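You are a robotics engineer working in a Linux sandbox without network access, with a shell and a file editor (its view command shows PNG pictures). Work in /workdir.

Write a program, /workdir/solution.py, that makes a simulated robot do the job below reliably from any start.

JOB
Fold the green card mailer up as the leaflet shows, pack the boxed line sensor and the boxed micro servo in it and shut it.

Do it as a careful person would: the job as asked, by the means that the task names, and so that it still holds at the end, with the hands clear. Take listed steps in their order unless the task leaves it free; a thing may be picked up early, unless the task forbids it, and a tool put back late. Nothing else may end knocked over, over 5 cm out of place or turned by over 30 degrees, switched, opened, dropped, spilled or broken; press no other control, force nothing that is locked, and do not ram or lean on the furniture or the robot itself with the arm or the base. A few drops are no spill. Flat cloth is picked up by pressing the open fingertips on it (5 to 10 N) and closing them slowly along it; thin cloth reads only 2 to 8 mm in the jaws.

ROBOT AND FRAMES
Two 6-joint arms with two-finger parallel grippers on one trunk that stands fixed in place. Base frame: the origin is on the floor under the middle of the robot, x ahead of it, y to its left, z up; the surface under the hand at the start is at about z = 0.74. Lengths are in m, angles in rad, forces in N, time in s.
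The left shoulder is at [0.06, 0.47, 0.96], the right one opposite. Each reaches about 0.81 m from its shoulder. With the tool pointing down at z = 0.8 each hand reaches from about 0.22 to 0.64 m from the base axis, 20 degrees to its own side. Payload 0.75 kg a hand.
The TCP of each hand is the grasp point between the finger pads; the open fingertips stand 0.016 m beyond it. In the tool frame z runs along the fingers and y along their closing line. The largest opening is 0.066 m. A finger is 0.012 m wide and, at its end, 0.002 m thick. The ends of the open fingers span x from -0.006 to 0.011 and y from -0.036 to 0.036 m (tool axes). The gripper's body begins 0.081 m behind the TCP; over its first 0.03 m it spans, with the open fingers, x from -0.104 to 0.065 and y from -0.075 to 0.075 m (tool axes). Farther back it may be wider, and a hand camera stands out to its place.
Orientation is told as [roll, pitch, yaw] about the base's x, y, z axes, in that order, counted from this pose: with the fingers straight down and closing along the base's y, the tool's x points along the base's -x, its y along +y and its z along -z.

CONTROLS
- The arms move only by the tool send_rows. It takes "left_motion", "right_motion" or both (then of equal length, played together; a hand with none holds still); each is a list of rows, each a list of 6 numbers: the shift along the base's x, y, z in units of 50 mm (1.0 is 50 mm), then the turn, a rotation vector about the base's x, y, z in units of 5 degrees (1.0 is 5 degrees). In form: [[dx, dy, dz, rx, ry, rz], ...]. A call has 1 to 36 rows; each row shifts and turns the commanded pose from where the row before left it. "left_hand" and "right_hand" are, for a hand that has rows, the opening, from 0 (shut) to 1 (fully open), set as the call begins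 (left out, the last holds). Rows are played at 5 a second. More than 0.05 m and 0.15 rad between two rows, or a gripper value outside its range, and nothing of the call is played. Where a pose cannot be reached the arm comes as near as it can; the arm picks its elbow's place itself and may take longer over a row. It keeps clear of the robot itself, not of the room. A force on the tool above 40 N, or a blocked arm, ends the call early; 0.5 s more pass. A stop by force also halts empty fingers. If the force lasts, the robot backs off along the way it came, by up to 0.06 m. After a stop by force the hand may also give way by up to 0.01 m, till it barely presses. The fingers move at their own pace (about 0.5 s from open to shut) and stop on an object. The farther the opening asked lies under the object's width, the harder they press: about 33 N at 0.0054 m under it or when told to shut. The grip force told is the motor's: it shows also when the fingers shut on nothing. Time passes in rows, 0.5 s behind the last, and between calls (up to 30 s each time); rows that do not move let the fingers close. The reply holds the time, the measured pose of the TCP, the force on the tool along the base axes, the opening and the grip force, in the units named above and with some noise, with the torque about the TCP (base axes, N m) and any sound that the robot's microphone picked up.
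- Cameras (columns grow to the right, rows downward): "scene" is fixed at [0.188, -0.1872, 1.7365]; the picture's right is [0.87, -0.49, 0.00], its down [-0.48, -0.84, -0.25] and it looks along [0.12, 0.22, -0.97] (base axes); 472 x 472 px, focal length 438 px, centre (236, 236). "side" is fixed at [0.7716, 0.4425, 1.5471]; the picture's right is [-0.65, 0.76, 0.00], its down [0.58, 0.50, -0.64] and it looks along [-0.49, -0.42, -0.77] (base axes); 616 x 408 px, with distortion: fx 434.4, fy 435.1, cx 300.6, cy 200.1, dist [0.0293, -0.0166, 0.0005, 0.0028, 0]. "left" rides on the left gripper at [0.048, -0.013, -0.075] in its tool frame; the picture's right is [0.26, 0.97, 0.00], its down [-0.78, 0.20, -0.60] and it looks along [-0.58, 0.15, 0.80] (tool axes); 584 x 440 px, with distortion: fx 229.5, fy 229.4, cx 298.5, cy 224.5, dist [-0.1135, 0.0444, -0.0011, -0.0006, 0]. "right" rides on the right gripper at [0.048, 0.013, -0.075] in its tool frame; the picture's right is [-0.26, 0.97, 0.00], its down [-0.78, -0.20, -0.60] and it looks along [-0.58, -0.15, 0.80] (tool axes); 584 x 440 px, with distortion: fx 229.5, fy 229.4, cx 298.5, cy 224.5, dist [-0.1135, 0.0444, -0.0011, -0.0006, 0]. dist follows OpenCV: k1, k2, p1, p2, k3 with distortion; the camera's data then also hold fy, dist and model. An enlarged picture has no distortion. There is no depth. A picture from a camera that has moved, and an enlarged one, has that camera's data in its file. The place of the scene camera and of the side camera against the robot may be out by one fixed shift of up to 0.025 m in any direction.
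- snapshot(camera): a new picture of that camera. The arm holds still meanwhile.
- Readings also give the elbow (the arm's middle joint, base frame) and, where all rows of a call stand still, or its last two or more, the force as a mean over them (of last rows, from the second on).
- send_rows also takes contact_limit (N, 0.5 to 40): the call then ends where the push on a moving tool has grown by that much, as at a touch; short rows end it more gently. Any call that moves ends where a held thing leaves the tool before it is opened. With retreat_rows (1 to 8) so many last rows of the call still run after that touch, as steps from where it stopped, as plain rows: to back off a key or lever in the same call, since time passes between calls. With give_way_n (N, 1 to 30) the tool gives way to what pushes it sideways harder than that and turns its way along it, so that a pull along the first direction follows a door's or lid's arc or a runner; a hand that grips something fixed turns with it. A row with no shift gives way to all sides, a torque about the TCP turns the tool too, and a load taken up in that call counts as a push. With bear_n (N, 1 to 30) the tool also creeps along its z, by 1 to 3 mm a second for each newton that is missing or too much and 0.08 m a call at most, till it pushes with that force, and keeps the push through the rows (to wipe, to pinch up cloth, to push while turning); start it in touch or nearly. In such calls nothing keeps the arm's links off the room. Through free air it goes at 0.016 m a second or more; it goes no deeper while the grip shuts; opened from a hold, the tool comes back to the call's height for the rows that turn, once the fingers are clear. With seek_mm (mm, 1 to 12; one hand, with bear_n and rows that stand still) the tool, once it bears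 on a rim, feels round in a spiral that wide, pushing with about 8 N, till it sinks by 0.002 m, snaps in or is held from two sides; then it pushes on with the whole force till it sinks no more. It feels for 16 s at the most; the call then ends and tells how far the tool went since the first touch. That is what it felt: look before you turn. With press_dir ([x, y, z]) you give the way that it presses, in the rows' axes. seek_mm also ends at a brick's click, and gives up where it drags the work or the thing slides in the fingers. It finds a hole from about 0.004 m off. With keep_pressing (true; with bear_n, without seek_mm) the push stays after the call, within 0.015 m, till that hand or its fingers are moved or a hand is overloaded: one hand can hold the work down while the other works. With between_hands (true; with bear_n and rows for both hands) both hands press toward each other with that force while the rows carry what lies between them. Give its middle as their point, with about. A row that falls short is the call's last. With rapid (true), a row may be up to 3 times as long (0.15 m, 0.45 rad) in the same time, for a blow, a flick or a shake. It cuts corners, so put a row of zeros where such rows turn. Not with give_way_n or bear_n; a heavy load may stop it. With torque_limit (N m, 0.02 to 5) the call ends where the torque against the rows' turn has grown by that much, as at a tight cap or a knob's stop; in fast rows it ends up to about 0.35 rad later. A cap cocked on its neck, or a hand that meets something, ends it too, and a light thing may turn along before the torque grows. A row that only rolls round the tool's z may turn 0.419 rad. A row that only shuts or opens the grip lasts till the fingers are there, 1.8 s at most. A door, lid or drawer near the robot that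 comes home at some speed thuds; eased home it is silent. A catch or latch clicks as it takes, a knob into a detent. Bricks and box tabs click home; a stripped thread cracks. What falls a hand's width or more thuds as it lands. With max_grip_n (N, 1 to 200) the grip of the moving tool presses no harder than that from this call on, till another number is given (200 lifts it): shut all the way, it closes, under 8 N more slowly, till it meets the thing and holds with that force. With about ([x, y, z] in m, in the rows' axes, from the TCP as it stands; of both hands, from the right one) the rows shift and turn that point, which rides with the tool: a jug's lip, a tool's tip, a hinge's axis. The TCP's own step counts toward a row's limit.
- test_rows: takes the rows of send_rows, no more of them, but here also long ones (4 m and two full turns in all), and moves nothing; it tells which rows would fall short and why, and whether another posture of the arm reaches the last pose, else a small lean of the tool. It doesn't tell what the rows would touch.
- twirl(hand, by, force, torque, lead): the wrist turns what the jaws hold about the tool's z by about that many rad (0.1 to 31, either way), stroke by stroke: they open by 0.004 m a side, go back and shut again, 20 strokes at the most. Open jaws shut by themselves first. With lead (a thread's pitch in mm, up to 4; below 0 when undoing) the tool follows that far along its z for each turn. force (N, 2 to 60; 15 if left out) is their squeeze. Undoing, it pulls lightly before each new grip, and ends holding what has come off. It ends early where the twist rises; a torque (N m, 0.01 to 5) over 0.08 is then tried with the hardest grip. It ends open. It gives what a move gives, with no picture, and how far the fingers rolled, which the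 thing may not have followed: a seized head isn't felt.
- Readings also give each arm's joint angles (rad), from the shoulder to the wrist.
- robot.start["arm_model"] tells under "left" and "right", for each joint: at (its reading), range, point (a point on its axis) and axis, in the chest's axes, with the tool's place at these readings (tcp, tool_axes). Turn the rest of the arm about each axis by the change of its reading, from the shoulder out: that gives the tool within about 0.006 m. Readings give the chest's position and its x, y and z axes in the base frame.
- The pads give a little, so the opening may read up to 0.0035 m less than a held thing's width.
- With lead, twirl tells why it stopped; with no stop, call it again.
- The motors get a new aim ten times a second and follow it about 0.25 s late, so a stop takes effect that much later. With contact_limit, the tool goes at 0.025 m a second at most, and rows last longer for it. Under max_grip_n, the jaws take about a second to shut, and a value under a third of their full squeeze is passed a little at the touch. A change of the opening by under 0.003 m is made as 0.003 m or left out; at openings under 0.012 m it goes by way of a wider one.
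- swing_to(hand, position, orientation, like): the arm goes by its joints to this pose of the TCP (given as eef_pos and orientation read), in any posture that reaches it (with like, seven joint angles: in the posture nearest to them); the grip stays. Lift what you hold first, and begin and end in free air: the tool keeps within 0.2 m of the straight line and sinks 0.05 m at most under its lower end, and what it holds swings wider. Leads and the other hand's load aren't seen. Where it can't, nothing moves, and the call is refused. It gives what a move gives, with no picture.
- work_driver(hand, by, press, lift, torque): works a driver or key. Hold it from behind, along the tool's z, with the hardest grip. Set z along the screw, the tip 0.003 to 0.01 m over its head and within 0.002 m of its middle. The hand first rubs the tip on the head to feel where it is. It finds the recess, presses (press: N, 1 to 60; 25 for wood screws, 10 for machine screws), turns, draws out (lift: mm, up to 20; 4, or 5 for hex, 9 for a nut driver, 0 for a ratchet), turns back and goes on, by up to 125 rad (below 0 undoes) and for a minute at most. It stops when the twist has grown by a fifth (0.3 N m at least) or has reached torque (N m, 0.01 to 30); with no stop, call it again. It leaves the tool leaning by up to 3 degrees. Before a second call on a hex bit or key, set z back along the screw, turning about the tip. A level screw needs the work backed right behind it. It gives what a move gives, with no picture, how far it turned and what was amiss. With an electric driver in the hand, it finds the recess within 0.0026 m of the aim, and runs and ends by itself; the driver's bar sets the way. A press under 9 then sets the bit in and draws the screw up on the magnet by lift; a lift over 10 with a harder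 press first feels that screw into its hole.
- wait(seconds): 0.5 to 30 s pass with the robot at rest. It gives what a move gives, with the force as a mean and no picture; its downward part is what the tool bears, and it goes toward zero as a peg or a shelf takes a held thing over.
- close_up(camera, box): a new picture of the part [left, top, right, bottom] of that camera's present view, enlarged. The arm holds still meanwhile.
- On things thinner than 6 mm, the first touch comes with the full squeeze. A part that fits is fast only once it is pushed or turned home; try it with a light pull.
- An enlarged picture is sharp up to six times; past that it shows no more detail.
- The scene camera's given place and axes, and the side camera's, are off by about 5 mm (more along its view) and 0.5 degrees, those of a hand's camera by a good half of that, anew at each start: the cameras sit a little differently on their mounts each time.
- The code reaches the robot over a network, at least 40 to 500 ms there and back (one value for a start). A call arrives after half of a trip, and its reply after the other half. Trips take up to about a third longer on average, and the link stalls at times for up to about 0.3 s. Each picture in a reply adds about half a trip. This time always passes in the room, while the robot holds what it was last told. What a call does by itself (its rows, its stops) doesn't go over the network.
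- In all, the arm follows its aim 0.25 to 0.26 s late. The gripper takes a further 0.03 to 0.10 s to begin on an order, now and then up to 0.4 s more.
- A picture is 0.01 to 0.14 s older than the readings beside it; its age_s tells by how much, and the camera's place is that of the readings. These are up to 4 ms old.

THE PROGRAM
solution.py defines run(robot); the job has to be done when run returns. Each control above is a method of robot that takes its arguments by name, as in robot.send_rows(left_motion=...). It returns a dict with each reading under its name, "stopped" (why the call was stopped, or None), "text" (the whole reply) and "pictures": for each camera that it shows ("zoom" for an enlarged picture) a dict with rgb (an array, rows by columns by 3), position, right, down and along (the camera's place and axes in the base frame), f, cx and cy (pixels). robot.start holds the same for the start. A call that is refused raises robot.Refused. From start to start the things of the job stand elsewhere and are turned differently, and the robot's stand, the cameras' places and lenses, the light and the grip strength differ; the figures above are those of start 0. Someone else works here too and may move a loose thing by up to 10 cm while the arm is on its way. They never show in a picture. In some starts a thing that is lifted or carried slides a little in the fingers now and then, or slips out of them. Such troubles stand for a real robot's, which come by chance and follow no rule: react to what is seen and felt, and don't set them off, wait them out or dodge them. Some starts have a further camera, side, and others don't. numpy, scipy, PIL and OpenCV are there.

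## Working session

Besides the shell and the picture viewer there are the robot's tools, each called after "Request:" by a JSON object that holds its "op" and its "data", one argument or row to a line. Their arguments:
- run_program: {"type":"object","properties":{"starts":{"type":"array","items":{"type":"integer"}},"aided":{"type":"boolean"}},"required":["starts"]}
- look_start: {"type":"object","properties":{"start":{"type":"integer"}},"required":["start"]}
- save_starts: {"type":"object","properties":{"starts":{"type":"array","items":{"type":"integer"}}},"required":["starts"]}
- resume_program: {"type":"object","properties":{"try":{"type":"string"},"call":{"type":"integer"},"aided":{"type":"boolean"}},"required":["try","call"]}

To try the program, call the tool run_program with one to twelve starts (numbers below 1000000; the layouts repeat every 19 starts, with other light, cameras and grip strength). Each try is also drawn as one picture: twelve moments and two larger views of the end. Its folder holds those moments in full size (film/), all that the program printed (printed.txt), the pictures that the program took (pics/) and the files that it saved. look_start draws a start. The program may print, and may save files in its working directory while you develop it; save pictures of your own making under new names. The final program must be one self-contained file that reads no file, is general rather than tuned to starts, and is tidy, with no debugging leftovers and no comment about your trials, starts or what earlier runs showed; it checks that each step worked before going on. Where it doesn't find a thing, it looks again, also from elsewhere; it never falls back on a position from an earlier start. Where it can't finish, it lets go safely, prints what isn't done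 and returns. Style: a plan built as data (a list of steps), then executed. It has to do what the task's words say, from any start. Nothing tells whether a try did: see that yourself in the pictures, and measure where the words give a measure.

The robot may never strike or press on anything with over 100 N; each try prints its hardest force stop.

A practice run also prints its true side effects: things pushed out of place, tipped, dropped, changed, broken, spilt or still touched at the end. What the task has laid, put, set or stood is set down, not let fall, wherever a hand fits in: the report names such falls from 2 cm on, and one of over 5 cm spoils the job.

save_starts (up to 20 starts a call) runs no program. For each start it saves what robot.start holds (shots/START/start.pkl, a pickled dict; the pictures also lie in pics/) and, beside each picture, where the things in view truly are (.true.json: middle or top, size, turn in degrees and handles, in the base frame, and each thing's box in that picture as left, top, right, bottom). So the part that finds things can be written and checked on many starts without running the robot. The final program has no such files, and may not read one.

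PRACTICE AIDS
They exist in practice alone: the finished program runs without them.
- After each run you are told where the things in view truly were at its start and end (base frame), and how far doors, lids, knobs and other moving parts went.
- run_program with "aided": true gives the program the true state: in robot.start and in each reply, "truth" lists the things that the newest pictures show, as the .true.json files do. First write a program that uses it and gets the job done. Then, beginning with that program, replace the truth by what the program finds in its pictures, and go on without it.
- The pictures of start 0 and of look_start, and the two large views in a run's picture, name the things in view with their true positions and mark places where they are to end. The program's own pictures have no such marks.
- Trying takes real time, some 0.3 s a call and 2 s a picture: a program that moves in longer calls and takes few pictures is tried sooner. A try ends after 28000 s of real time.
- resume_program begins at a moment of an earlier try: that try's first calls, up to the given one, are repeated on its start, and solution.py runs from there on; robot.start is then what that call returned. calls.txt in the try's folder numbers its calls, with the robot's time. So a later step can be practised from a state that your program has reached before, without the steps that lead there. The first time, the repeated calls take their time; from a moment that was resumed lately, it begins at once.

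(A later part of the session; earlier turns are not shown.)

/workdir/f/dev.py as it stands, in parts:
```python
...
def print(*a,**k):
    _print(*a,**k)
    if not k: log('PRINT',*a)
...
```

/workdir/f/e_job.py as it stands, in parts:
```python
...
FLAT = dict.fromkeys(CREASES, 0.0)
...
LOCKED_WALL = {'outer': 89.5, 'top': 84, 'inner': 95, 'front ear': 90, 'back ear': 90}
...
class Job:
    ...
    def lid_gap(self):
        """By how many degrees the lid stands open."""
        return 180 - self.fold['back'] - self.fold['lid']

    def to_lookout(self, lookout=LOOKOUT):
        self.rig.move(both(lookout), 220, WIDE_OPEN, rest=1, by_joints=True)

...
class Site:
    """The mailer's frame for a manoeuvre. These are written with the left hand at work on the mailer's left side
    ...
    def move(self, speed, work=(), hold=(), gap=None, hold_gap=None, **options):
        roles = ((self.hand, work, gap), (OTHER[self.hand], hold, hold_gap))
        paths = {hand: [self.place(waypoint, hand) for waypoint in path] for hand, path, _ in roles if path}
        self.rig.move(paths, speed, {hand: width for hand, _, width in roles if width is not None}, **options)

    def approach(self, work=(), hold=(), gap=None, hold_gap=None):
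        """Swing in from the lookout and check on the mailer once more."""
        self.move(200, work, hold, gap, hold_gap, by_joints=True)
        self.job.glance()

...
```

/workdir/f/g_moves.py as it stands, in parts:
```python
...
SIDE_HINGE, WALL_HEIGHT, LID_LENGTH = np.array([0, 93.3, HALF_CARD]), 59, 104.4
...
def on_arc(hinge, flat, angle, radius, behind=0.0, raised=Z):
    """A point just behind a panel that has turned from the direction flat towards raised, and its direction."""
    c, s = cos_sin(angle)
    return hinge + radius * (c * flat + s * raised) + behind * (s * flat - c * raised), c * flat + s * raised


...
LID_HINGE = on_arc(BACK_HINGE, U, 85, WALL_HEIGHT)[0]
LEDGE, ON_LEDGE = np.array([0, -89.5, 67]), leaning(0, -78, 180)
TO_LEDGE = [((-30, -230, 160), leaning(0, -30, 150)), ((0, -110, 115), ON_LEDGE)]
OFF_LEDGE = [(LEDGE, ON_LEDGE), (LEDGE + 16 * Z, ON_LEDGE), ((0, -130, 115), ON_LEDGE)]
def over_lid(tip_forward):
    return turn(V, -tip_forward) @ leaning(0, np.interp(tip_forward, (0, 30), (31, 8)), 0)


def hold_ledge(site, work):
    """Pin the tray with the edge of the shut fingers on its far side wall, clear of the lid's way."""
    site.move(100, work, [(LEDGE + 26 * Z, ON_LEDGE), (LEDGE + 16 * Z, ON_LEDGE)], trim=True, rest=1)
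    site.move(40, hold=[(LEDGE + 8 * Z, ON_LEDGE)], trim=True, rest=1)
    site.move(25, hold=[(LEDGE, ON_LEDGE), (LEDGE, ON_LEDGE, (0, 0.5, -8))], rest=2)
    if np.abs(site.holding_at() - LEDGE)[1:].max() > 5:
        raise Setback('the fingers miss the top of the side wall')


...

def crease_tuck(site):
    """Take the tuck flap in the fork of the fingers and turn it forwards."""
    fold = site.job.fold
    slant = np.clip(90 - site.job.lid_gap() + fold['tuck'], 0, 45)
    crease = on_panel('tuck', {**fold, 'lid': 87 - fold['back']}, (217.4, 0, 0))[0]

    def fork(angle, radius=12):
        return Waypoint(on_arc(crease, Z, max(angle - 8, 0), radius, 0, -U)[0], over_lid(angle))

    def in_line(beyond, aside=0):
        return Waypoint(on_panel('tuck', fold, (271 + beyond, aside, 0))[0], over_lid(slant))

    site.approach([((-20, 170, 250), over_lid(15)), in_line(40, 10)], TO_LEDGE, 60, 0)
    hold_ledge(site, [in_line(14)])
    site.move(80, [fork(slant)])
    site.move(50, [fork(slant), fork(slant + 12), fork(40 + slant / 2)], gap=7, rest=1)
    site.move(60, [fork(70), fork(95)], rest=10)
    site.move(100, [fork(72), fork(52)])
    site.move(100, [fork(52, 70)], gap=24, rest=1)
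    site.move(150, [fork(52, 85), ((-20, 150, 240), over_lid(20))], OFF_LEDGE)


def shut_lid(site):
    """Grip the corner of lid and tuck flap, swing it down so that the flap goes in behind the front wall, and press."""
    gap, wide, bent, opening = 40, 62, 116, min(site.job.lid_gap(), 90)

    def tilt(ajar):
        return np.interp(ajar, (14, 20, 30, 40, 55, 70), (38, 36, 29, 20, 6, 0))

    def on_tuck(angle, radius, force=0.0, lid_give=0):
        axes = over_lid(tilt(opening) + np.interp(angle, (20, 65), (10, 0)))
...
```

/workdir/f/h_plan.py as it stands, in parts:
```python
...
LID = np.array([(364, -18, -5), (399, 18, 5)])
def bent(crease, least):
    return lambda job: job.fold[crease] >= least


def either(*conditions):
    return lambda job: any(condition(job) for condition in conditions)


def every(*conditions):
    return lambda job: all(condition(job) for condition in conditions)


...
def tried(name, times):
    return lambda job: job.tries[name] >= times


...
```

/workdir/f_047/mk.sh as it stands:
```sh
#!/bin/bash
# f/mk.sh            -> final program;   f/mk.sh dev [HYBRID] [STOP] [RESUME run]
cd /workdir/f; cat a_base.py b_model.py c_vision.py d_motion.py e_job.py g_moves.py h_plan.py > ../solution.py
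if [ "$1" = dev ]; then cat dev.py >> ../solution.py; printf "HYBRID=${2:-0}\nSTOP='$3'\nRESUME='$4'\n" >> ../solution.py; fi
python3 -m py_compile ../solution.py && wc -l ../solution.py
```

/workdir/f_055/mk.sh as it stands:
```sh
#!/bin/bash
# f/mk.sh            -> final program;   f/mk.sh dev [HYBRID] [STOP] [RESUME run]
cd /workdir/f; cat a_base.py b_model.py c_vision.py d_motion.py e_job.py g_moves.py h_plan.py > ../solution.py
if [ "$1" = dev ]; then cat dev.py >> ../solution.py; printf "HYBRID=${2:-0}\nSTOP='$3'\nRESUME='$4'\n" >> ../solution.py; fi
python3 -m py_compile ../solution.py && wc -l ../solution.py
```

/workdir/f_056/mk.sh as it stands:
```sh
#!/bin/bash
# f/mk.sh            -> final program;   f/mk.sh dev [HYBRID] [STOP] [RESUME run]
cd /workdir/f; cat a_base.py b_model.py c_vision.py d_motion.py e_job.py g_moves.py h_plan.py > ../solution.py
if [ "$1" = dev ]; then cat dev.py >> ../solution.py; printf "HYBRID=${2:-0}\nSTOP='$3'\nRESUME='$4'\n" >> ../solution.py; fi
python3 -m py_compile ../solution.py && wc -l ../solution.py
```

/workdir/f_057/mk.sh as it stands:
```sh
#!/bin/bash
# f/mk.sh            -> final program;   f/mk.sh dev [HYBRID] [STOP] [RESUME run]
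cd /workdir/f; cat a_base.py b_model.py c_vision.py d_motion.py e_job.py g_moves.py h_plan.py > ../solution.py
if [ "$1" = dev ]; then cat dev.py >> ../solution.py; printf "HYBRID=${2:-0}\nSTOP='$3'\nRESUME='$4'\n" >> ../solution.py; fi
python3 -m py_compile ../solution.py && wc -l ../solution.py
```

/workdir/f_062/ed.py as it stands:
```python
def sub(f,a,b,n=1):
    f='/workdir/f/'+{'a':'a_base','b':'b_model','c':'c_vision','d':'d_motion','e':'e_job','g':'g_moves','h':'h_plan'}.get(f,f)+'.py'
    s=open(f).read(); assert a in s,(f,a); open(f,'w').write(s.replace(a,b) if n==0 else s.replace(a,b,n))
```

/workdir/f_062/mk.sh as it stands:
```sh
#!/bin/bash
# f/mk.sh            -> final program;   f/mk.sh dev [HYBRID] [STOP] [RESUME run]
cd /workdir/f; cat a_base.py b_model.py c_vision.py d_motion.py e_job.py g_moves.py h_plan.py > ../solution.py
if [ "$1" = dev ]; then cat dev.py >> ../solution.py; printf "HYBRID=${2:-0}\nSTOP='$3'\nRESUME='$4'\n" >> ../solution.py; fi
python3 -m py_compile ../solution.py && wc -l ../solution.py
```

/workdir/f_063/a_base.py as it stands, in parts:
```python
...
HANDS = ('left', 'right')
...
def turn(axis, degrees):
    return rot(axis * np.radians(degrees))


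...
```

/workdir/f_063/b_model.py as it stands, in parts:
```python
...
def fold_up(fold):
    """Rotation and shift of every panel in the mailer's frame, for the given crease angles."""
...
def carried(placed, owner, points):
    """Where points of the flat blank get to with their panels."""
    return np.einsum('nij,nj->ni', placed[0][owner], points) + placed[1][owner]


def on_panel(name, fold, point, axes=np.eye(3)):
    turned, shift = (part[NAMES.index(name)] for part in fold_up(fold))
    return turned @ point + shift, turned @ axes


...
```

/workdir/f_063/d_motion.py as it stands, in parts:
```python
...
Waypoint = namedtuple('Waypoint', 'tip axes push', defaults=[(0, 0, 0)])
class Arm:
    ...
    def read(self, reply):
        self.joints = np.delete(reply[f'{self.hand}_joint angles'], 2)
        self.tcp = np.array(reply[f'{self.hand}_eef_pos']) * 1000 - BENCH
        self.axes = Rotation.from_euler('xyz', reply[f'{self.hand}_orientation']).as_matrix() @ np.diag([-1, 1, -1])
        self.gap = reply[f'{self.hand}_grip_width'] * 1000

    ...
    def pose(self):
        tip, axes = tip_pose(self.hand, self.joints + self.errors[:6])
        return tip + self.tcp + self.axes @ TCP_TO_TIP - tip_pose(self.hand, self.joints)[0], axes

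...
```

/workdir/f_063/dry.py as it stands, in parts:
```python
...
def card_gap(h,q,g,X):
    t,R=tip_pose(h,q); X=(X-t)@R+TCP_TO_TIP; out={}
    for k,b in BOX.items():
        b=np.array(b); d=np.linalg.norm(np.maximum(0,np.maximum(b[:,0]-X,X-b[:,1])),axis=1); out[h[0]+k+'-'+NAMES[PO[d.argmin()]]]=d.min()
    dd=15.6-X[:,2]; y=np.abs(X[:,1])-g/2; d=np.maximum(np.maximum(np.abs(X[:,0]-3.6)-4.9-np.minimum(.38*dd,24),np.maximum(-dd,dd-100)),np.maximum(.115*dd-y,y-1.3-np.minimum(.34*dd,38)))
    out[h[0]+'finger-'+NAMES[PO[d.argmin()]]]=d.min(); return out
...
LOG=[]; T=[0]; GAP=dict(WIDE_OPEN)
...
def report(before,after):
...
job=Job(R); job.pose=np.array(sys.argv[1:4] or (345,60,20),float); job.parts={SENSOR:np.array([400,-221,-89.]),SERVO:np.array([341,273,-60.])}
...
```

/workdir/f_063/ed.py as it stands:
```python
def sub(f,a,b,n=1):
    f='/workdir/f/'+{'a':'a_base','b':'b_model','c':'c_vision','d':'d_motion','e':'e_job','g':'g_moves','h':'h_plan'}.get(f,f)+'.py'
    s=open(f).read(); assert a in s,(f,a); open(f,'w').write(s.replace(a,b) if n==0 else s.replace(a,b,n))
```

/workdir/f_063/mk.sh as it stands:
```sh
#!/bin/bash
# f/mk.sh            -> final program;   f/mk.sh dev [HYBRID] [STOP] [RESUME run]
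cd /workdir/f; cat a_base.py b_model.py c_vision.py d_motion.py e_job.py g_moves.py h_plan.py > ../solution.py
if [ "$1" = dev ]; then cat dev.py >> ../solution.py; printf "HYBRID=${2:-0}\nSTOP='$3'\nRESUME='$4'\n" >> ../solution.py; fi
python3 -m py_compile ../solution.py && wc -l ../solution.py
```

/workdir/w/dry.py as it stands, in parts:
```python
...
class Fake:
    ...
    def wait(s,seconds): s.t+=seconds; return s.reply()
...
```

```bash
cd /workdir; sed -n '/STEP crease/,$p' runs/070_start102/log.txt | cut -c1-200 | grep -v packed | head -60
```

```text
STEP crease the tuck flap 1
  1048 crease_tuck:1513 r[34 -9 257]e[-1 1 1]F[-3 -5 -1]g59 l[3 114 116]e[3 4 1]F[-2 0 2]g0 M[386 -6 1]  
  1050 hold_ledge:1475 r[41 0 234]e[0 0 4]F[-1 -2 1]g59 l[1 91 85]e[0 2 2]F[-2 1 2]g0 M[386 -6 1]  
  1052 hold_ledge:1476 l[1 90 75]e[1 0 -0]F[-2 2 3]g0 M[386 -6 1]  
  1054 hold_ledge:1477 l[4 90 64]e[4 0 -3]F[0 1 11]g0 M[386 -6 1]  
  1056 crease_tuck:1515 r[58 -1 175]e[1 -1 -1]F[1 1 2]g59 M[386 -6 1]  
  1058 crease_tuck:1516 r[47 0 169]e[-3 0 -5]F[1 2 0]g8 M[386 -6 1] lid4 tk30 
  1063 crease_tuck:1517 r[44 2 166]e[-2 2 1]F[-3 -4 5]g7 M[386 -6 1] lid4 tk80 
  1065 crease_tuck:1518 r[50 -1 167]e[0 -1 -6]F[1 1 -2]g7 M[386 -6 1] tk43 
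  1067 crease_tuck:1519 r[10 1 210]e[1 1 -5]F[1 4 -2]g24 M[386 -6 1] tk43 
  1070 crease_tuck:1520 r[-18 -149 239]e[2 1 -1]F[2 3 1]g24 l[1 131 114]e[1 1 -1]F[2 -1 -2]g0 M[386 -8 1] tk43 
  1074 to_lookout:821 l[-44 316 213]e[-1 1 3]F[2 1 -2]g66 r[-52 -304 210]e[1 1 -0]F[3 2 -0]g66 M[386 -8 1] tk43 
1074.2 SURVEY [382.4 -7.3 1.2] q0.83 F88 B92 tk43 Lo90 Lt84 Li95 Lfe90 Lbe90 Lw91 Ro90 Rt84 Ri95 Rfe90 Rbe90 Rw90 | dpose[-3.6 0.7 0.2] 
STEP shut the lid 0
  1081 shut_lid:1555 r[43 -10 253]e[-2 0 -2]F[-4 -4 -2]g61 l[3 112 114]e[3 2 -1]F[-2 1 2]g0 M[386 -8 1]  
  1083 hold_ledge:1475 r[70 -2 220]e[0 -2 -1]F[-4 -4 -1]g61 l[-0 91 83]e[-0 1 -0]F[-2 2 2]g0 M[386 -8 1]  
  1085 hold_ledge:1476 l[-1 90 74]e[-1 1 -1]F[-2 2 3]g0 M[386 -8 1]  
  1087 hold_ledge:1477 l[4 89 64]e[4 -0 -3]F[-2 3 11]g0 M[386 -9 1]  
  1090 shut_lid:1557 r[30 3 158]e[-3 3 5]F[-6 -4 9]g62 M[386 -9 1] lid24 tk69 
  1091 shut_lid:1559 r[25 2 145]e[-6 2 0]F[-2 -2 8]g41 M[399 -9 8] B84 lid43 tk69 
  1095 shut_lid:1563 r[-20 2 80]e[2 2 12]F[-8 -11 21]g39 M[402 -8 7] B83 lid88 tk46 
  1098 expect:1550 r[47 -11 251]e[2 -1 -4]F[-3 -4 -1]g61 M[402 -8 7] B84 lid49 
  1101 expect:1551 l[5 128 116]e[5 -2 1]F[2 -1 -2]g0 M[403 -10 7] B84 lid48 
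PRINT Setback while trying to shut the lid: the lid catches on the way down
  1102 withdraw:986 l[7 128 117]e[2 -0 1]F[-2 2 2]g8 r[47 -11 248]e[0 0 -4]F[-3 -4 -0]g66 M[403 -10 7] B84 lid48 
  1106 withdraw:987 l[9 206 174]e[2 -1 4]F[2 -1 -2]g8 r[43 -193 251]e[0 1 -1]F[4 3 0]g66 M[403 -10 7] B84 lid48 
  1110 to_lookout:821 l[-41 318 213]e[0 -0 3]F[1 0 -1]g65 r[-56 -300 211]e[-2 2 1]F[2 0 -0]g66 M[403 -10 7] lid48 
1110.3 SURVEY [400.2 -8.5 7.7] q0.95 F86 B85 lid46 tk45 Lo90 Lt84 Li95 Lfe90 Lbe90 Lw79 Ro90 Rt84 Ri95 Rfe90 Rbe90 Rw87 | dpose[-2.8 1.5 0.7] Lw:90/79
STEP open a half-shut lid again 1
  1118 reopen_lid:1493 r[-89 -10 210]e[-2 -0 -5]F[-2 -3 0]g66 l[-0 110 115]e[-0 -1 -0]F[-3 1 2]g0 M[403 -10 7] B84 
  1120 hold_ledge:1475 r[-62 -6 167]e[1 -1 -4]F[-1 -3 1]g66 l[-0 88 83]e[-0 -1 0]F[-1 2 3]g0 M[403 -10 7] B84 
  1122 hold_ledge:1476 l[-3 88 74]e[-2 -2 -1]F[-2 2 2]g0 M[403 -10 7] B84 
  1124 hold_ledge:1477 l[1 90 64]e[1 0 -3]F[-1 2 12]g0 M[403 -11 7] B84 
  1126 reopen_lid:1495 r[-38 -1 149]e[-2 -1 -1]F[-2 -2 1]g66 M[403 -11 7] B84 
  1132 reopen_lid:1496 r[140 5 203]e[-2 5 1]F[-6 -6 -1]g66 M[403 -11 8] B84 lid-25 tk34 
  1135 reopen_lid:1497 r[-12 -4 247]e[-1 3 0]F[2 5 -0]g66 M[403 -11 8] B84 lid-6 tk34 
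  1137 reopen_lid:1498 r[-30 -148 242]e[0 3 2]F[2 3 -0]g66 l[7 131 117]e[7 2 2]F[2 -0 -3]g0 M[403 -11 8] B84 lid-6 tk34 
  1142 to_lookout:821 l[-20 326 214]e[2 2 4]F[-0 0 -1]g66 r[-107 -289 212]e[-2 0 2]F[2 1 -1]g66 M[403 -11 8] tk34 
1141.7 SURVEY [400.5 -9.5 7.9] q0.90 F86 B87 lid-11 tk36 Lo90 Lt84 Li95 Lfe90 Lbe90 Lw91 Ro90 Rt84 Ri95 Rfe90 Rbe90 Rw89 | dpose[-2.5 1.5 -0.1] 
  1148 carry_tray:1627 r[-68 -38 103]e[-4 1 2]F[-2 -3 0]g29 M[403 -11 8] B84 lid-6 
  1150 carry_tray:1628 r[-63 -32 73]e[-3 -1 1]F[-2 -4 0]g29 M[403 -11 8] B84 lid-6 
  1152 carry_tray:1629 r[-54 -20 27]e[1 2 0]F[-2 -3 2]g29 M[403 -11 8] B84 lid-6 
  1154 carry_tray:1630 r[-53 -18 27]e[2 4 0]F[-1 -2 1]g2 M[403 -10 7] B84 lid-6 
  1155 carry_tray:1633 r[-52 -20 26]e[3 3 -1]F[4 4 -1]g2 M[398 -9 4] B84 lid-6 
  1156 carry_tray:1633 r[-54 -20 26]e[2 2 -1]F[2 3 -2]g2 M[390 -6 1] B84 lid-6 
  1157 carry_tray:1633 r[-54 -20 27]e[2 2 -1]F[3 4 -2]g2 M[383 -3 -1] B84 lid-6 
  1159 carry_tray:1634 r[-55 -21 27]e[0 1 0]F[-0 0 -1]g30 M[383 -3 -1] B84 lid-6 
  1161 carry_tray:1635 r[-58 -146 170]e[2 4 0]F[1 2 -1]g30 M[383 -3 -1] B84 lid-5 
  1163 to_lookout:821 l[-43 310 218]e[3 0 8]F[0 0 -1]g66 r[-46 -307 209]e[1 3 -1]F[2 3 -0]g66 M[383 -3 -1]  
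1163.3 SURVEY [380.2 -2.1 -0.3] q0.83 F87 B86 lid-10 tk36 Lo90 Lt84 Li95 Lfe90 Lbe90 Lw91 Ro90 Rt84 Ri95 Rfe90 Rbe90 Rw89 | dpose[-2.8 0.9 0.7] 
STEP crease the tuck flap 2
  1170 crease_tuck:1513 r[44 -7 247]e[-1 3 -1]F[-2 -4 -2]g59 l[4 113 116]e[4 3 1]F[-2 2 2]g0 M[383 -3 -1] B84 lid-5 
  1172 hold_ledge:1475 r[55 2 223]e[0 2 -1]F[-3 -5 -1]g59 l[4 91 84]e[4 2 1]F[-4 2 1]g0 M[383 -3 -1] B84 lid-5 
  1173 hold_ledge:1476 l[1 90 74]e[1 0 -1]F[-2 2 3]g0 M[383 -3 -1] B84 lid-5 
  1176 hold_ledge:1477 l[3 89 64]e[3 -0 -3]F[-1 2 10]g0 M[383 -4 -1] B84 lid-5 
  1178 crease_tuck:1515 r[62 2 179]e[2 2 3]F[0 0 2]g59 M[383 -4 -1] B84 lid-5 
  1180 crease_tuck:1516 r[56 2 172]e[1 2 -1]F[3 4 1]g7 M[383 -4 -1] B84 lid8 tk39 
  1184 crease_tuck:1517 r[49 4 167]e[-2 4 2]F[-2 -4 3]g7 M[383 -4 -1] B84 lid10 tk80 
  1186 crease_tuck:1518 r[56 0 171]e[2 0 -2]F[0 1 -2]g6 M[383 -4 -1] B84 lid6 tk45 
  1188 crease_tuck:1519 r[15 4 215]e[1 4 -0]F[3 5 -2]g23 M[383 -4 -1] B84 lid6 tk44 
```

```bash
cd /workdir; grep -E "STEP|SURVEY|shut_lid:15(57|59|63)|crease_tuck:1517|reopen_lid:1496|PRINT" runs/070_start102/log.txt | tail -n +14 | sed 's/Lo90 Lt84 Li95 Lfe90 Lbe90//; s/Ro90 Rt84 Ri95 Rfe90 Rbe90//' | cut -c1-150; for r in 064_start102 064_start110 062_start74 062_start75 062_start76 062_start77 062_start78 062_start80; do echo $r; sed -n '/STEP shut the lid/,$p' runs/$r/log.txt | grep shut_lid | sed -n '2,4p' | cut -c1-150; done
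```

```text
STEP open a half-shut lid again 1
  1132 reopen_lid:1496 r[140 5 203]e[-2 5 1]F[-6 -6 -1]g66 M[403 -11 8] B84 lid-25 tk34 
1141.7 SURVEY [400.5 -9.5 7.9] q0.90 F86 B87 lid-11 tk36  Lw91  Rw89 | dpose[-2.5 1.5 -0.1] 
1163.3 SURVEY [380.2 -2.1 -0.3] q0.83 F87 B86 lid-10 tk36  Lw91  Rw89 | dpose[-2.8 0.9 0.7] 
STEP crease the tuck flap 2
  1184 crease_tuck:1517 r[49 4 167]e[-2 4 2]F[-2 -4 3]g7 M[383 -4 -1] B84 lid10 tk80 
1195.2 SURVEY [379.4 -3.9 -0.3] q0.78 F87 B86 tk45  Lw91  Rw89 | dpose[-3.6 1.1 0.7] 
STEP shut the lid 1
  1212 shut_lid:1557 r[30 2 157]e[-0 2 6]F[-4 -3 4]g61 M[384 -6 0] B84 lid33 tk65 
  1214 shut_lid:1559 r[29 3 153]e[-4 3 7]F[-6 -6 8]g41 M[390 -6 3] B83 lid33 tk81 
  1217 shut_lid:1563 r[-23 3 80]e[-1 3 12]F[-7 -10 20]g38 M[396 -5 4] B83 lid88 tk48 
PRINT Setback while trying to shut the lid: the lid catches on the way down
1232.7 SURVEY [393.5 -4.5 4.3] q0.93 F87 B84 lid46 tk47  Lw86  Rw87 | dpose[-2.5 0.5 0.3] 
STEP open a half-shut lid again 2
  1254 reopen_lid:1496 r[138 3 203]e[-3 3 1]F[-5 -6 -1]g66 M[396 -6 4] B83 lid-24 tk36 
1263.7 SURVEY [393.6 -4.5 4.4] q0.73 F87 B83 tk27  Lw91  Rw89 | dpose[-2.4 1.5 0.4] tk:36/27
1289.7 SURVEY [383.1 -0.6 -0.8] q0.82 F87 B86 lid-9 tk38  Lw90  Rw89 | dpose[-2.9 1.4 0.2] 
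STEP crease the tuck flap 3
  1310 crease_tuck:1517 r[52 2 167]e[-1 2 2]F[-2 -5 3]g7 M[386 -2 -1] B83 lid12 tk79 
1321.3 SURVEY [383.0 -1.1 -0.9] q0.79 F87 B85 tk45  Lw91  Rw89 | dpose[-3.0 0.9 0.1] 
STEP shut the lid 2
  1338 shut_lid:1557 r[27 2 156]e[-3 2 5]F[-6 -3 5]g61 M[386 -2 -1] B83 lid34 tk65 
  1340 shut_lid:1559 r[28 3 151]e[-5 3 5]F[-8 -6 7]g41 M[395 -4 0] B83 lid35 tk79 
  1343 shut_lid:1563 r[-27 4 80]e[-5 4 13]F[-9 -11 20]g38 M[395 -4 0] B83 lid88 
PRINT Setback while trying to shut the lid: the lid catches on the way down
1358.6 SURVEY [393.2 -4.1 0.3] q0.94 F87 B85 lid46 tk47  Lw90  Rw87 | dpose[-2.8 0.9 0.3] 
STEP open a half-shut lid again 3
  1380 reopen_lid:1496 r[141 1 204]e[0 1 2]F[-5 -6 0]g66 M[396 -5 0] B83 lid-25 tk36 
1389.7 SURVEY [393.3 -4.1 0.5] q0.85 F86 B87 lid-11 tk38  Lw90  Rw89 | dpose[-2.7 0.9 0.5] 
STEP shut the lid 3
  1410 shut_lid:1557 r[49 1 165]e[-3 1 4]F[0 0 4]g61 M[396 -6 0] B83 lid27 tk52 
  1411 shut_lid:1559 r[32 0 148]e[-1 0 2]F[3 3 1]g40 M[397 -6 1] B83 lid40 tk45 
  1415 shut_lid:1563 r[-20 -1 72]e[2 -1 5]F[-2 -2 10]g39 M[397 -6 1] B84 lid98 tk-23 
1441.0 SURVEY [390.4 -8.3 -0.6] q0.89 F87 B84 lid59  Lw74  Rw87 | dpose[-3.6 0.7 0.4] Lw:89/74
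STEP open a half-shut lid again 4
  1462 reopen_lid:1496 r[139 -0 203]e[-2 -0 1]F[-4 -6 -1]g66 M[394 -12 -1] B84 lid-16 
1471.7 SURVEY [390.7 -11.8 -0.5] q0.81 F87 B85  Lw91  Rw90 | dpose[-3.3 1.2 0.5] 
STEP crease the tuck flap 4
  1498 crease_tuck:1517 r[51 2 166]e[-1 2 1]F[-3 -5 4]g7 M[394 -15 -1] B84 lid12 tk78 
1509.0 SURVEY [391.5 -14.3 -0.1] q0.81 F87 B86 lid6 tk41  Lw90  Rw89 | dpose[-2.5 0.7 0.9] 
1530.3 SURVEY [382.7 -2.7 -1.3] q0.77 F87 B85 lid6 tk40  Lw91  Rw89 | dpose[-3.3 1.3 0.7] 
STEP shut the lid 4
  1546 shut_lid:1557 r[25 -1 148]e[1 -1 0]F[-3 -1 2]g61 M[386 -6 -1] B83 lid45 tk45 
  1548 shut_lid:1559 r[31 -2 141]e[-1 -2 -4]F[-2 -4 0]g40 M[388 -6 0] B83 lid45 
  1551 shut_lid:1563 r[-20 1 73]e[2 1 5]F[-2 -2 9]g39 M[388 -6 -1] B83 lid98 tk-19 
1577.3 SURVEY [384.5 -4.6 -0.3] q0.88 F90 B83 lid60  Lw78  Rw87 | dpose[-3.5 1.4 0.7] Lw:89/78
STEP open a half-shut lid again 5
  1598 reopen_lid:1496 r[141 -1 201]e[0 -1 -1]F[-5 -6 -1]g66 M[388 -8 -1] B84 lid-17 
1608.2 SURVEY [385.4 -7.2 -0.7] q0.80 F85 B85  Lw90  Rw94 | dpose[-2.6 0.8 0.3] Rw:89/94
PRINT Stopping: could not crease the tuck flap.
PRINT Not done: crease the tuck flap; shut the lid; press the lid home
PRINT t 1618.7 {'square the mailer up': 4, 'crease the tuck flap': 5, 'open a half-shut lid again': 6, 'shut the lid': 5}
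064_start102
  914 shut_lid:1521 l[42 0 162]e[6 -0 7]F[-2 3 5]g62 M[395 4 -4] F86 B91 lid7 tk92 
  915 shut_lid:1523 l[34 -0 147]e[1 -0 1]F[-0 1 4]g40 M[395 4 -4] F86 B91 lid4 tk119 
  919 shut_lid:1527 l[-25 -3 66]e[-3 -3 -1]F[-4 1 5]g41 M[395 4 -4] F86 B91 lid73 tk118 
064_start110
  785 shut_lid:1521 l[38 0 160]e[2 0 6]F[-3 3 5]g62 M[393 2 -2] F86 B90 lid11 tk97 
  786 shut_lid:1523 l[33 1 149]e[0 1 3]F[-0 -1 5]g40 M[393 2 -2] F86 B90 lid5 tk119 
  790 shut_lid:1527 l[-26 -1 68]e[-4 -1 1]F[-3 -1 5]g40 M[393 2 -2] F86 B91 lid73 tk118 
062_start74
  961 shut_lid:1521 l[40 -0 159]e[2 -0 3]F[-1 0 6]g62 M[392 -2 1] lid9 tk100 
  962 shut_lid:1523 l[32 -1 148]e[-2 -1 2]F[1 0 5]g40 M[392 -2 1] lid7 tk118 
  966 shut_lid:1527 l[-29 -2 67]e[-7 -2 -0]F[-3 -0 6]g39 M[392 -1 1] lid76 tk116 
062_start75
  866 shut_lid:1521 r[39 -0 160]e[3 -0 6]F[-1 -1 6]g62 M[389 2 0] F86 B90 lid7 tk96 
  867 shut_lid:1523 r[34 -0 150]e[0 -0 4]F[0 -0 6]g40 M[389 2 0] F86 B90 lid6 tk115 
  870 shut_lid:1527 r[-29 2 66]e[-7 2 -1]F[-3 0 4]g39 M[389 2 0] F86 B90 lid75 tk110 
062_start76
  919 shut_lid:1521 l[36 -1 157]e[3 -1 5]F[-5 4 5]g61 M[396 8 0] F87 B90 lid9 tk101 
  920 shut_lid:1523 l[36 -1 149]e[4 -1 4]F[-1 2 5]g40 M[396 8 0] F87 B90 lid6 tk121 
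  924 shut_lid:1527 l[-28 -5 66]e[-6 -5 -1]F[-4 3 7]g38 M[396 8 0] F87 B91 lid75 tk118 
062_start77
  837 shut_lid:1521 l[38 -1 158]e[2 -1 4]F[-3 2 6]g62 M[381 0 1] F88 B90 lid10 tk100 
  838 shut_lid:1523 l[33 -2 149]e[1 -2 3]F[-1 -0 5]g40 M[381 0 1] F88 B90 lid7 tk119 
  841 shut_lid:1527 l[-28 -4 68]e[-6 -4 0]F[-3 -0 4]g39 M[381 0 1] F88 B91 lid76 tk113 
062_start78
  1052 shut_lid:1521 r[40 1 161]e[3 0 6]F[-1 -1 5]g62 M[384 -4 -1] F87 B90 lid8 tk97 
  1054 shut_lid:1523 r[34 1 151]e[1 1 5]F[-0 -1 5]g40 M[384 -4 -1] F87 B90 lid7 tk116 
  1057 shut_lid:1527 r[-28 4 67]e[-6 4 0]F[-3 0 5]g39 M[384 -4 -1] F87 B91 lid74 tk116 
062_start80
  1126 shut_lid:1521 l[40 -1 160]e[8 -1 8]F[-0 1 6]g62 M[380 1 1] F86 B90 lid8 tk100 Rt91 
  1128 shut_lid:1523 l[38 -1 152]e[5 -1 6]F[-1 -0 6]g40 M[380 1 1] F86 B90 lid5 tk119 Rt91 
  1131 shut_lid:1527 l[-26 -6 71]e[-4 -6 4]F[-4 1 8]g39 M[380 1 1] F86 B91 lid72 tk120 Rt93 Ri88 Rw97 
```

```bash
cd /workdir
cat f/dry.py; cat f/margins.py | head -40
```

```text
"""Kinematic dry run of the plan: python3 f/dry.py [x y yaw]"""
import sys,pickle,os
for f in('a_base','b_model','c_vision','d_motion','e_job','g_moves','h_plan'): exec(compile(open(f'/workdir/f/{f}.py').read(),f,'exec'))
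from scipy.spatial import cKDTree
BOX={'rail':((-20,25),(-65,65),(-111,-81)),'body':((-28,28),(-25,25),(-260,-111)),'d405':((-104,-20),(-22,22),(-130,-81)),'pod':((25,65),(-28,28),(-100,-72))}
def boxpts(x,y,z,n=4): return np.array([(a,b,c) for a in np.linspace(*x,n) for b in np.linspace(*y,n+2) for c in np.linspace(*z,3)])
BODY=np.vstack([boxpts(*b) for b in BOX.values()])
def grip_pts(g): return np.vstack([BODY]+[[(x,s*(g/2+y),15.6-d) for x in(-1.3-min(d*.38,24),8.45+min(d*.38,24)) for y in(d*.115,1.3+min(d*.34,38))] for s in(1,-1) for d in(0,10,25,45,70,97)])
G=np.array([(a,b,0) for a in np.arange(-114,280,6.) for b in np.arange(-222,222,6.)]); own=panel_at(G); PO=np.r_[own[own>=0],RIM.owner]; PL=np.vstack([G[own>=0],RIM.point])
def card_gap(h,q,g,X):
    t,R=tip_pose(h,q); X=(X-t)@R+TCP_TO_TIP; out={}
    for k,b in BOX.items():
        b=np.array(b); d=np.linalg.norm(np.maximum(0,np.maximum(b[:,0]-X,X-b[:,1])),axis=1); out[h[0]+k+'-'+NAMES[PO[d.argmin()]]]=d.min()
    dd=15.6-X[:,2]; y=np.abs(X[:,1])-g/2; d=np.maximum(np.maximum(np.abs(X[:,0]-3.6)-4.9-np.minimum(.38*dd,24),np.maximum(-dd,dd-100)),np.maximum(.115*dd-y,y-1.3-np.minimum(.34*dd,38)))
    out[h[0]+'finger-'+NAMES[PO[d.argmin()]]]=d.min(); return out
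class R:
    class Refused(Exception): pass
    start=pickle.load(open('/workdir/shots/7/start.pkl','rb'))
LOG=[]; T=[0]; GAP=dict(WIDE_OPEN)
def play(s,targets,carrying,options):
    count=max(map(len,targets.values()))
    fr=sys._getframe(1)
    while fr.f_code.co_name in('move','approach','make_up'): fr=fr.f_back
    for h in HANDS: GAP[h]=options.get(h+'_hand',GAP[h]/66.6)*66.6
    LOG.append((f'{fr.f_code.co_name}:{fr.f_lineno}',[{h:(targets[h][i] if h in targets else s.arms[h].target())[:6] for h in HANDS} for i in range(count)],dict(GAP),job.pose.copy())); T[0]+=count*.2+.7
    for h in targets:
        a=s.arms[h]; a.aim=targets[h][-1]; a.joints=a.aim[:6]; t,a.axes=tip_pose(h,a.joints); a.tcp=t-a.axes@TCP_TO_TIP; a.gap=max(GAP[h],1.7)
        if fr.f_code.co_name=='grip' and GAP[h]==0: a.gap=fr.f_locals['part'].size[1]-1
Rig.play=play; Rig.wait=lambda s,t:T.__setitem__(0,T[0]+t); Job.glance=lambda s:None; Job.follow=lambda s,b:None; Rig.look=lambda *a:None
def find_part(view,part,*a,**k): return job.parts[part]
def report(before,after):
    for k,(tag,qs,g,pose) in enumerate(LOG):
        w={'table':999,'plate':999,'hands':999,'q4':9,'lim':9}; gaps={}; fold=before if k<2 else after if k>=len(LOG)-2 else None
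        if fold: X=carried(fold_up(fold),PO,PL)@turn(Z,pose[2]).T+(*pose[:2],0)
        for q in qs:
            P={}
            for h in HANDS:
                t,A=tip_pose(h,q[h]); P[h]=t+(grip_pts(g[h])-TCP_TO_TIP)@A.T
                w['table']=min(w['table'],P[h][:288,2].min()); w['plate']=min(w['plate'],np.maximum(P[h][:,0]-177,P[h][:,2]-93).min()); w['q4']=min(w['q4'],q[h][4])
                w['lim']=min(w['lim'],(q[h]-[-3,-1.815,0.45,-3.05,-1.83,-3.05]).min(),([3,1.27,3.107,3.05,2.2,3.05]-q[h]).min())
                if fold:
                    for a,v in card_gap(h,q[h],g[h],X).items(): gaps[a]=min(gaps.get(a,99),v)
            w['hands']=min(w['hands'],cKDTree(P['left']).query(P['right'])[0].min())
        bad=[f'{a}={v:.2f}' for a,v in w.items() if v<{'table':9,'plate':26,'hands':20,'q4':.22,'lim':.1}[a]]+[f'{a}={v:.0f}' for a,v in gaps.items() if v<((6 if k<2 else -9) if 'finger' in a else 12)]
        if bad: print('   ',tag,*bad)
    LOG.clear()
def survey(s,expected=None,*_):
    before=dict(s.fold); s.fold={**s.fold,**(expected or {})}
    if 'front ear in' in CUR[0]: s.fold.update(front=80,back=81)
    pass; s.to_lookout(); report(before,s.fold); T[0]+=3
    if CUR[0].startswith('pack'): p=SERVO if 'servo' in CUR[0] else SENSOR; s.packed[p]=np.array([-14.,p.berth,15])
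    if CUR[0].startswith('move the'): p=SERVO if 'servo' in CUR[0] else SENSOR; s.packed[p]=np.array([4.,p.berth,0])
    if 'aside' in CUR[0]: p=SERVO if 'servo' in CUR[0] else SENSOR; s.parts[p][1]=375*np.sign(s.parts[p][1])
    for h in HANDS: s.clicks[h]+=2*(h in CUR[0] and 'click' in CUR[0])
    if os.environ.get('ST') and 'raise the' in CUR[0]: s.fold.update(zip([CUR[0].split()[2]+x for x in(' outer',' top',' inner')],map(float,os.environ['ST'].split())))
    if 'front wall up' in CUR[0] and len(sys.argv)>6: s.pose=np.array(sys.argv[4:7],float)
    CUR[0]=''
Job.survey=survey; Job.check_contents=lambda s:None; CUR=['']; old=Site.__init__
def init(s,*a):
    old(s,*a); st=sys._getframe(1).f_locals.get('step')
    if st: CUR[0]=st.name; print(round(T[0]),st.name) if os.environ.get('V') else None
Site.__init__=init
job=Job(R); job.pose=np.array(sys.argv[1:4] or (345,60,20),float); job.parts={SENSOR:np.array([400,-221,-89.]),SERVO:np.array([341,273,-60.])}
job.to_lookout()
for wp in SIGHTING_POSES+[OTHER_LOOKOUT]+PART_LOOKOUTS+[LOOKOUT]: job.rig.move(both(wp),220,by_joints=True)
job.survey(); execute(job,PLAN); print('sim time',round(T[0]))
"""Per manoeuvre: reach margins over a grid of poses.  python3 margins.py [names]"""
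import sys
want=sys.argv[1:]; sys.argv=sys.argv[:1]+['349','2','1']
src=open('/workdir/f/dry.py').read().replace("def report(before,after):","""REC={}
def report(before,after):
    for tag,qs,g,pose in LOG:
        fn=tag.split(':')[0]
        if fn in('to_lookout','drag_blank','carry_tray','pick_up','put_down','set_aside','locate','<module>') : continue
        if fn=='hold_ledge': fn='shut_lid'
        key=CUR[0] or fn
        H=turn(Z,pose[2])
        for q in qs[-1::-4]:
            for h in HANDS:
                t,A=tip_pose(h,q[h])
                if abs(t[1])<230 and t[2]<260: REC.setdefault(key,{})[(h,*np.round(t/3),*np.round(A[:,2]*20))]=(h,(t-(*pose[:2],0))@H,H.T@A,tag)
    LOG.clear()
def report0(before,after):""")
exec(src)
def margin(rec,pose):
    H=turn(Z,pose[2]); w={}
    for h,t,A,tag in rec.values():
        t=H@t+(*pose[:2],0); A=H@A; q=joints_for(h,t,A)
        if q is None: m={'reach':-1}
        else:
            P=t+(BODY-TCP_TO_TIP)@A.T
            m={'J2':1.222-q[1],'J3':q[2]-.4,'J6':3.05-abs(q[5]),'J4':3.05-abs(q[3]),'J5':2.2-q[4],'q4':q[4]-.15,'plate':(np.maximum(P[:,0]-177,P[:,2]-93).min()-14)/200}
        for k,v in m.items():
            if v<w.get(k,(9,))[0]: w[k]=(v,tag)
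    k=min(w,key=lambda k:w[k][0]); return w[k][0],k,w[k][1].split(':')[1]
for key,rec in REC.items():
    if 'right' in key or (want and not any(x in key for x in want)): continue
    near=any(x in key for x in('a wing','crease the front','back wall up'))
    xs=(325,337,349,361) if near else (365,380,395,410)
    print('==',key,len(rec))
    for x in xs:
        print(' x',x,' | '.join(' '.join('%5.2f%-5s%3s'%margin(rec,(x,y,yaw)) for yaw in(-5,5)) for y in(-20,0,20)))
```

```bash
cd /workdir/f; python3 - <<'EOF'
s=open('g_moves.py').read()
a=s.index('def crease_tuck('); b=s.index('def shut_lid(')
s=s[:a]+'''def crease_tuck(site):
    """Take the tuck flap in the fork of the fingers, turn it level, and push the lid back to bend it further still."""
    fold, aside = site.job.fold, -20
    slant = np.clip(90 - site.job.lid_gap() + fold['tuck'], 0, 60)
    crease = on_panel('tuck', {**fold, 'lid': 87 - fold['back']}, (217.4, aside, 0))[0]

    def fork(angle, radius=12):
        return Waypoint(on_arc(crease, Z, max(angle - 8, 0), radius, 0, -U)[0], over_lid(angle))

    def in_line(beyond):
        return Waypoint(on_panel('tuck', fold, (271 + beyond, aside, 0))[0], over_lid(slant))

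    def pushing(lean, force):
        return Waypoint(on_arc(LID_HINGE + aside * V, -U, 90 + lean, LID_LENGTH, 3)[0], over_lid(92), force * U)

    site.approach([((-20, 170, 250), over_lid(15)), in_line(40)], TO_LEDGE, 60, 0)
    hold_ledge(site, [in_line(14)], 11)
    site.move(80, [fork(slant)])
    site.move(50, [fork(slant), fork(slant + 12), fork(40 + slant / 2)], gap=7, rest=1)
    site.move(60, [fork(72), fork(92)])
    site.move(40, [pushing(4, 0), pushing(15, 1.5), pushing(27, 2)], rest=1)
    site.rig.wait(8)
    site.move(60, [pushing(15, 0), fork(92), fork(80), fork(68)])
    site.move(100, [fork(68, 70)], gap=24, rest=1)
    site.move(150, [fork(68, 80), ((-20, 150, 240), over_lid(20))], OFF_LEDGE)


'''+s[b:]
s=s.replace('def hold_ledge(site, work):','def hold_ledge(site, work, force=8):').replace('(LEDGE, ON_LEDGE, (0, 0.5, -8))]','(LEDGE, ON_LEDGE, (0, 0.5, -force))]')
open('g_moves.py','w').write(s)
EOF
cat > /tmp/e1.py <<'EOF'
from ed import sub
sub('c',"'tuck': (-8, 66)","'tuck': (-8, 72)")
sub('h',"either(bent('tuck', 39), every(bent('tuck', 30), tried('crease the tuck flap', 4))), LID, [{'tuck': 45}], 5)","either(bent('tuck', 50), every(bent('tuck', 36), tried('crease the tuck flap', 4))), LID, [{'tuck': 58}], 6)")
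EOF
PYTHONPATH=. python3 /tmp/e1.py; cd ..; cat > /tmp/dry3.py <<'EOF'
import sys
src=open('/workdir/f/dry.py').read()
src=src[:src.index('job.to_lookout()\nfor wp')]
exec(src)
job.to_lookout(); LOG.clear()
for pose in((364,0,0),(364,18,-5),(385,15,5),(399,-18,-5),(399,18,5),(399,1,0)):
  for lid,tuck in((-3,0),(-5,40)):
    job.pose=np.array(pose,float); job.fold={**FLAT,**{f'{s} {k}':v for s in HANDS for k,v in {**LOCKED_WALL,'wing':90}.items()},'front':86,'back':90,'lid':lid,'tuck':tuck}
    print(pose,lid,tuck)
    try:
        crease_tuck(Site(job,None,0))
        tag,qs,g,p=[l for l in LOG if l[0].startswith('crease_tuck')][4]; f={**job.fold,'back':84,'lid':-21,'tuck':108}
        X=carried(fold_up(f),PO,PL)@turn(Z,p[2]).T+(*p[:2],0); h='left' if pose[1]>0 else 'right'
        if tuck==0: print('    pushing',{k:round(v) for k,v in card_gap(h,qs[-1][h],7,X).items()})
        b=dict(job.fold); job.fold.update(lid=0,tuck=60); job.to_lookout(); report(b,job.fold)
    except Setback as e: print('   SETBACK',e,LOG[-1][0]); LOG.clear(); job.to_lookout()
EOF
python3 /tmp/dry3.py
```

```text
(364, 0, 0) -3 0
    pushing {'rrail-front': 43, 'rbody-front': 63, 'rd405-left wing': 39, 'rpod-tuck': 29, 'rfinger-tuck': 0}
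(364, 0, 0) -5 40
(364, 18, -5) -3 0
    pushing {'lrail-front': 43, 'lbody-front': 63, 'ld405-right wing': 39, 'lpod-tuck': 29, 'lfinger-tuck': 0}
(364, 18, -5) -5 40
(385, 15, 5) -3 0
    pushing {'lrail-front': 43, 'lbody-front': 63, 'ld405-right wing': 39, 'lpod-tuck': 29, 'lfinger-tuck': 0}
(385, 15, 5) -5 40
(399, -18, -5) -3 0
    pushing {'rrail-front': 43, 'rbody-front': 63, 'rd405-left wing': 39, 'rpod-tuck': 29, 'rfinger-tuck': 0}
(399, -18, -5) -5 40
(399, 18, 5) -3 0
    pushing {'lrail-front': 43, 'lbody-front': 63, 'ld405-right wing': 39, 'lpod-tuck': 29, 'lfinger-tuck': 0}
(399, 18, 5) -5 40
(399, 1, 0) -3 0
    pushing {'lrail-front': 43, 'lbody-front': 63, 'ld405-right wing': 39, 'lpod-tuck': 29, 'lfinger-tuck': 0}
    crease_tuck:485 lim=0.05
(399, 1, 0) -5 40
```

```bash
cd /workdir; f/mk.sh dev 0 '' 900
```

```text
1966 ../solution.py
```

Request:
{"op": "resume_program", "data": {
  "try": "063_start102",
  "call": 427,
  "aided": true
}}

```text
start 102: the program ran to its end; ended at 1136 s after 51 calls; force stops 0; side effects: none; picture: runs/071_start102/film.png
truly, at the start (base frame, m): green card mailer middle [0.355, 0.01, 0.741], turned -90.0 degrees; boxed line sensor middle [0.456, -0.285, 0.748], turned -122.0 degrees; green card mailer inside top [0.359, 0.01, 0.743], turned -90.0 degrees; boxed micro servo middle [0.414, 0.328, 0.748], turned -103.0 degrees; green card mailer right inner wall middle [0.355, -0.178, 0.741], turned to 0.0 degrees (shut 90.0, open 0.0); green card mailer right wall top middle [0.355, -0.145, 0.741], turned to 0.0 degrees (shut 90.0, open 0.0); green card mailer right outer wall middle [0.355, -0.113, 0.741], turned to -0.0 degrees (shut 90.0, open 0.0); green card mailer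 right back ear middle [0.438, -0.103, 0.741], turned to 0.0 degrees (shut 90.0, open 0.0); green card mailer left inner wall middle [0.355, 0.199, 0.741], turned to 0.0 degrees (shut 90.0, open 0.0); green card mailer right front ear middle [0.273, -0.103, 0.741], turned to -0.0 degrees (shut 90.0, open 0.0); green card mailer left wall top middle [0.355, 0.166, 0.741], turned to 0.0 degrees (shut 90.0, open 0.0); green card mailer left outer wall middle [0.355, 0.133, 0.741], turned to -0.0 degrees (shut 90.0, open 0.0); green card mailer left back ear middle [0.437, 0.124, 0.741], turned to 0.0 degrees (shut 90.0, open 0.0); green card mailer right lid wing middle [0.521, -0.093, 0.741], turned to 0.0 degrees (shut 90.0, open 0.0); green card mailer back wall middle [0.439, 0.01, 0.741], turned to -0.0 degrees (shut 90.0, open 0.0); green card mailer left front ear middle [0.273, 0.124, 0.741], turned to -0.0 degrees (shut 90.0, open 0.0)
truly, at the end (base frame, m): green card mailer middle [0.386, -0.012, 0.741], turned -89.0 degrees; boxed line sensor middle [0.381, -0.046, 0.751], turned -2.0 degrees; boxed micro servo middle [0.386, 0.032, 0.751], turned -178.0 degrees; green card mailer right wall top middle [0.388, -0.102, 0.801], turned to 82.0 degrees (shut 90.0, open 0.0); green card mailer right front ear middle [0.355, -0.102, 0.772], turned to 89.4 degrees (shut 90.0, open 0.0); green card mailer right outer wall middle [0.388, -0.105, 0.771], turned to 89.5 degrees (shut 90.0, open 0.0); green card mailer left wall top middle [0.385, 0.079, 0.801], turned to 81.8 degrees (shut 90.0, open 0.0); green card mailer right inner wall middle [0.388, -0.098, 0.772], turned to 97.2 degrees (shut 90.0, open 0.0); green card mailer right lid wing middle [0.391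, -0.094, 0.777], turned to 89.4 degrees (shut 90.0, open 0.0); green card mailer left front ear middle [0.352, 0.078, 0.772], turned to 89.4 degrees (shut 90.0, open 0.0); green card mailer left outer wall middle [0.385, 0.082, 0.771], turned to 89.5 degrees (shut 90.0, open 0.0); green card mailer left inner wall middle [0.385, 0.075, 0.772], turned to 97.4 degrees (shut 90.0, open 0.0); green card mailer left lid wing middle [0.388, 0.071, 0.777], turned to 89.6 degrees (shut 90.0, open 0.0); green card mailer lid middle [0.389, -0.011, 0.798], turned to 93.8 degrees (shut 90.0, open 0.0); green card mailer front wall middle [0.33, -0.013, 0.771], turned to 85.2 degrees (shut 90.0, open 0.0); green card mailer tuck flap middle [0.336, -0.012, 0.77], turned to 85.4 degrees (shut 90.0, open 0.0)
truly, parts that move: green card mailer right inner wall turns from 90 (shut) to 0 (open) degrees: 0 at the start, 0 to 97.4 on the way, 97.2 at the end; green card mailer right wall top turns from 90 (shut) to 0 (open) degrees: 0 at the start, 0 to 82 on the way, 82 at the end; green card mailer right outer wall turns from 90 (shut) to 0 (open) degrees: -0 at the start, -0 to 89.6 on the way, 89.5 at the end; green card mailer right back ear turns from 90 (shut) to 0 (open) degrees: 0 at the start, 0 to 0 on the way, 0 at the end; green card mailer left inner wall turns from 90 (shut) to 0 (open) degrees: 0 at the start, 0 to 97.7 on the way, 97.4 at the end; green card mailer right front ear turns from 90 (shut) to 0 (open) degrees: -0 at the start, -0 to 89.5 on the way, 89.4 at the end; green card mailer left wall top turns from 90 (shut) to 0 (open) degrees: 0 at the start, 0 to 81.8 on the way, 81.8 at the end; green card mailer left outer wall turns from 90 (shut) to 0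 (open) degrees: -0 at the start, -0 to 90.4 on the way, 89.5 at the end
The mailer is folded, packed and shut.
t 1133.5 {'crease the tuck flap': 2}
```

```bash
cd /workdir; sed -n '/STEP crease/,$p' runs/071_start102/log.txt | grep -v -E "packed|hold_ledge|withdraw|to_lookout" | sed 's/Lo90 Lt84 Li95 Lfe90 Lbe90//; s/Ro90 Rt84 Ri95 Rfe90 Rbe90//' | cut -c1-150 | head -40
```

```text
STEP crease the tuck flap 1
  1049 crease_tuck:1516 r[33 21 257]e[-1 1 2]F[-4 -5 -1]g59 l[3 114 115]e[3 4 -0]F[-2 0 2]g0 M[386 -6 1]  
  1057 crease_tuck:1518 r[57 20 177]e[1 0 1]F[-0 0 3]g59 M[386 -9 1]  
  1059 crease_tuck:1519 r[48 21 171]e[-2 1 -3]F[2 5 0]g7 M[386 -9 1] lid3 tk32 
  1062 crease_tuck:1520 r[44 23 168]e[-1 3 2]F[-3 -5 4]g7 M[386 -9 1] lid4 tk76 
  1064 crease_tuck:1521 r[103 23 157]e[-1 3 3]F[-3 -2 4]g8 M[386 -9 1] lid-26 tk107 
  1073 crease_tuck:1522 M[386 -9 1] B88 lid-25 tk108 
  1076 crease_tuck:1523 r[48 21 168]e[0 1 -3]F[-0 1 -3]g7 M[386 -9 1] B88 lid6 tk64 
  1078 crease_tuck:1524 r[-3 23 196]e[0 3 -3]F[2 4 -1]g24 M[386 -9 1] B88 lid6 tk64 
  1082 crease_tuck:1525 r[-21 -150 240]e[-1 -0 -0]F[1 1 -2]g24 l[3 132 115]e[3 2 0]F[2 -2 -2]g0 M[386 -9 1] B88 lid6 tk64 
1085.7 SURVEY [382.5 -8.4 1.1] q0.83 F88 B89 lid4 tk64  Lw91  Rw89 | dpose[-3.5 0.6 0.1] 
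STEP shut the lid 0
  1093 shut_lid:1560 r[45 -8 253]e[-1 2 -2]F[-4 -4 -1]g61 l[2 112 117]e[2 2 2]F[-2 2 2]g0 M[386 -9 1] B88 
  1102 shut_lid:1562 r[28 1 149]e[-0 1 -1]F[-5 -2 3]g61 M[386 -11 1] B88 lid14 tk102 
  1104 shut_lid:1564 r[29 1 143]e[-1 1 -1]F[-5 -4 3]g40 M[386 -11 1] B88 lid12 tk117 
  1107 shut_lid:1568 r[-26 4 68]e[-4 4 1]F[-3 -0 6]g40 M[386 -11 1] B88 lid78 tk106 
  1110 shut_lid:1570 r[-34 -0 78]e[4 -0 1]F[1 1 -1]g40 M[386 -11 1] B88 lid79 tk95 
  1111 shut_lid:1571 r[-44 -2 61]e[3 -2 -3]F[0 -2 7]g39 M[386 -11 1] B88 lid94 tk85 
  1124 shut_lid:1572 M[386 -11 1] B88 lid94 tk85 
  1127 shut_lid:1573 r[-48 -37 130]e[2 3 -0]F[2 3 -2]g39 M[386 -11 1] lid94 tk85 
  1129 shut_lid:1574 l[0 130 116]e[0 0 1]F[2 -2 -3]g0 M[386 -12 1] lid94 tk85 
1133.5 SURVEY [382.5 -10.7 1.2] q0.85 F87 B88 lid88 tk88  Lw80  Rw81 | dpose[-3.5 1.3 0.2] Rw:89/81 Lw:90/80 lid:94/88
PRINT t 1133.5 {'crease the tuck flap': 2}
```

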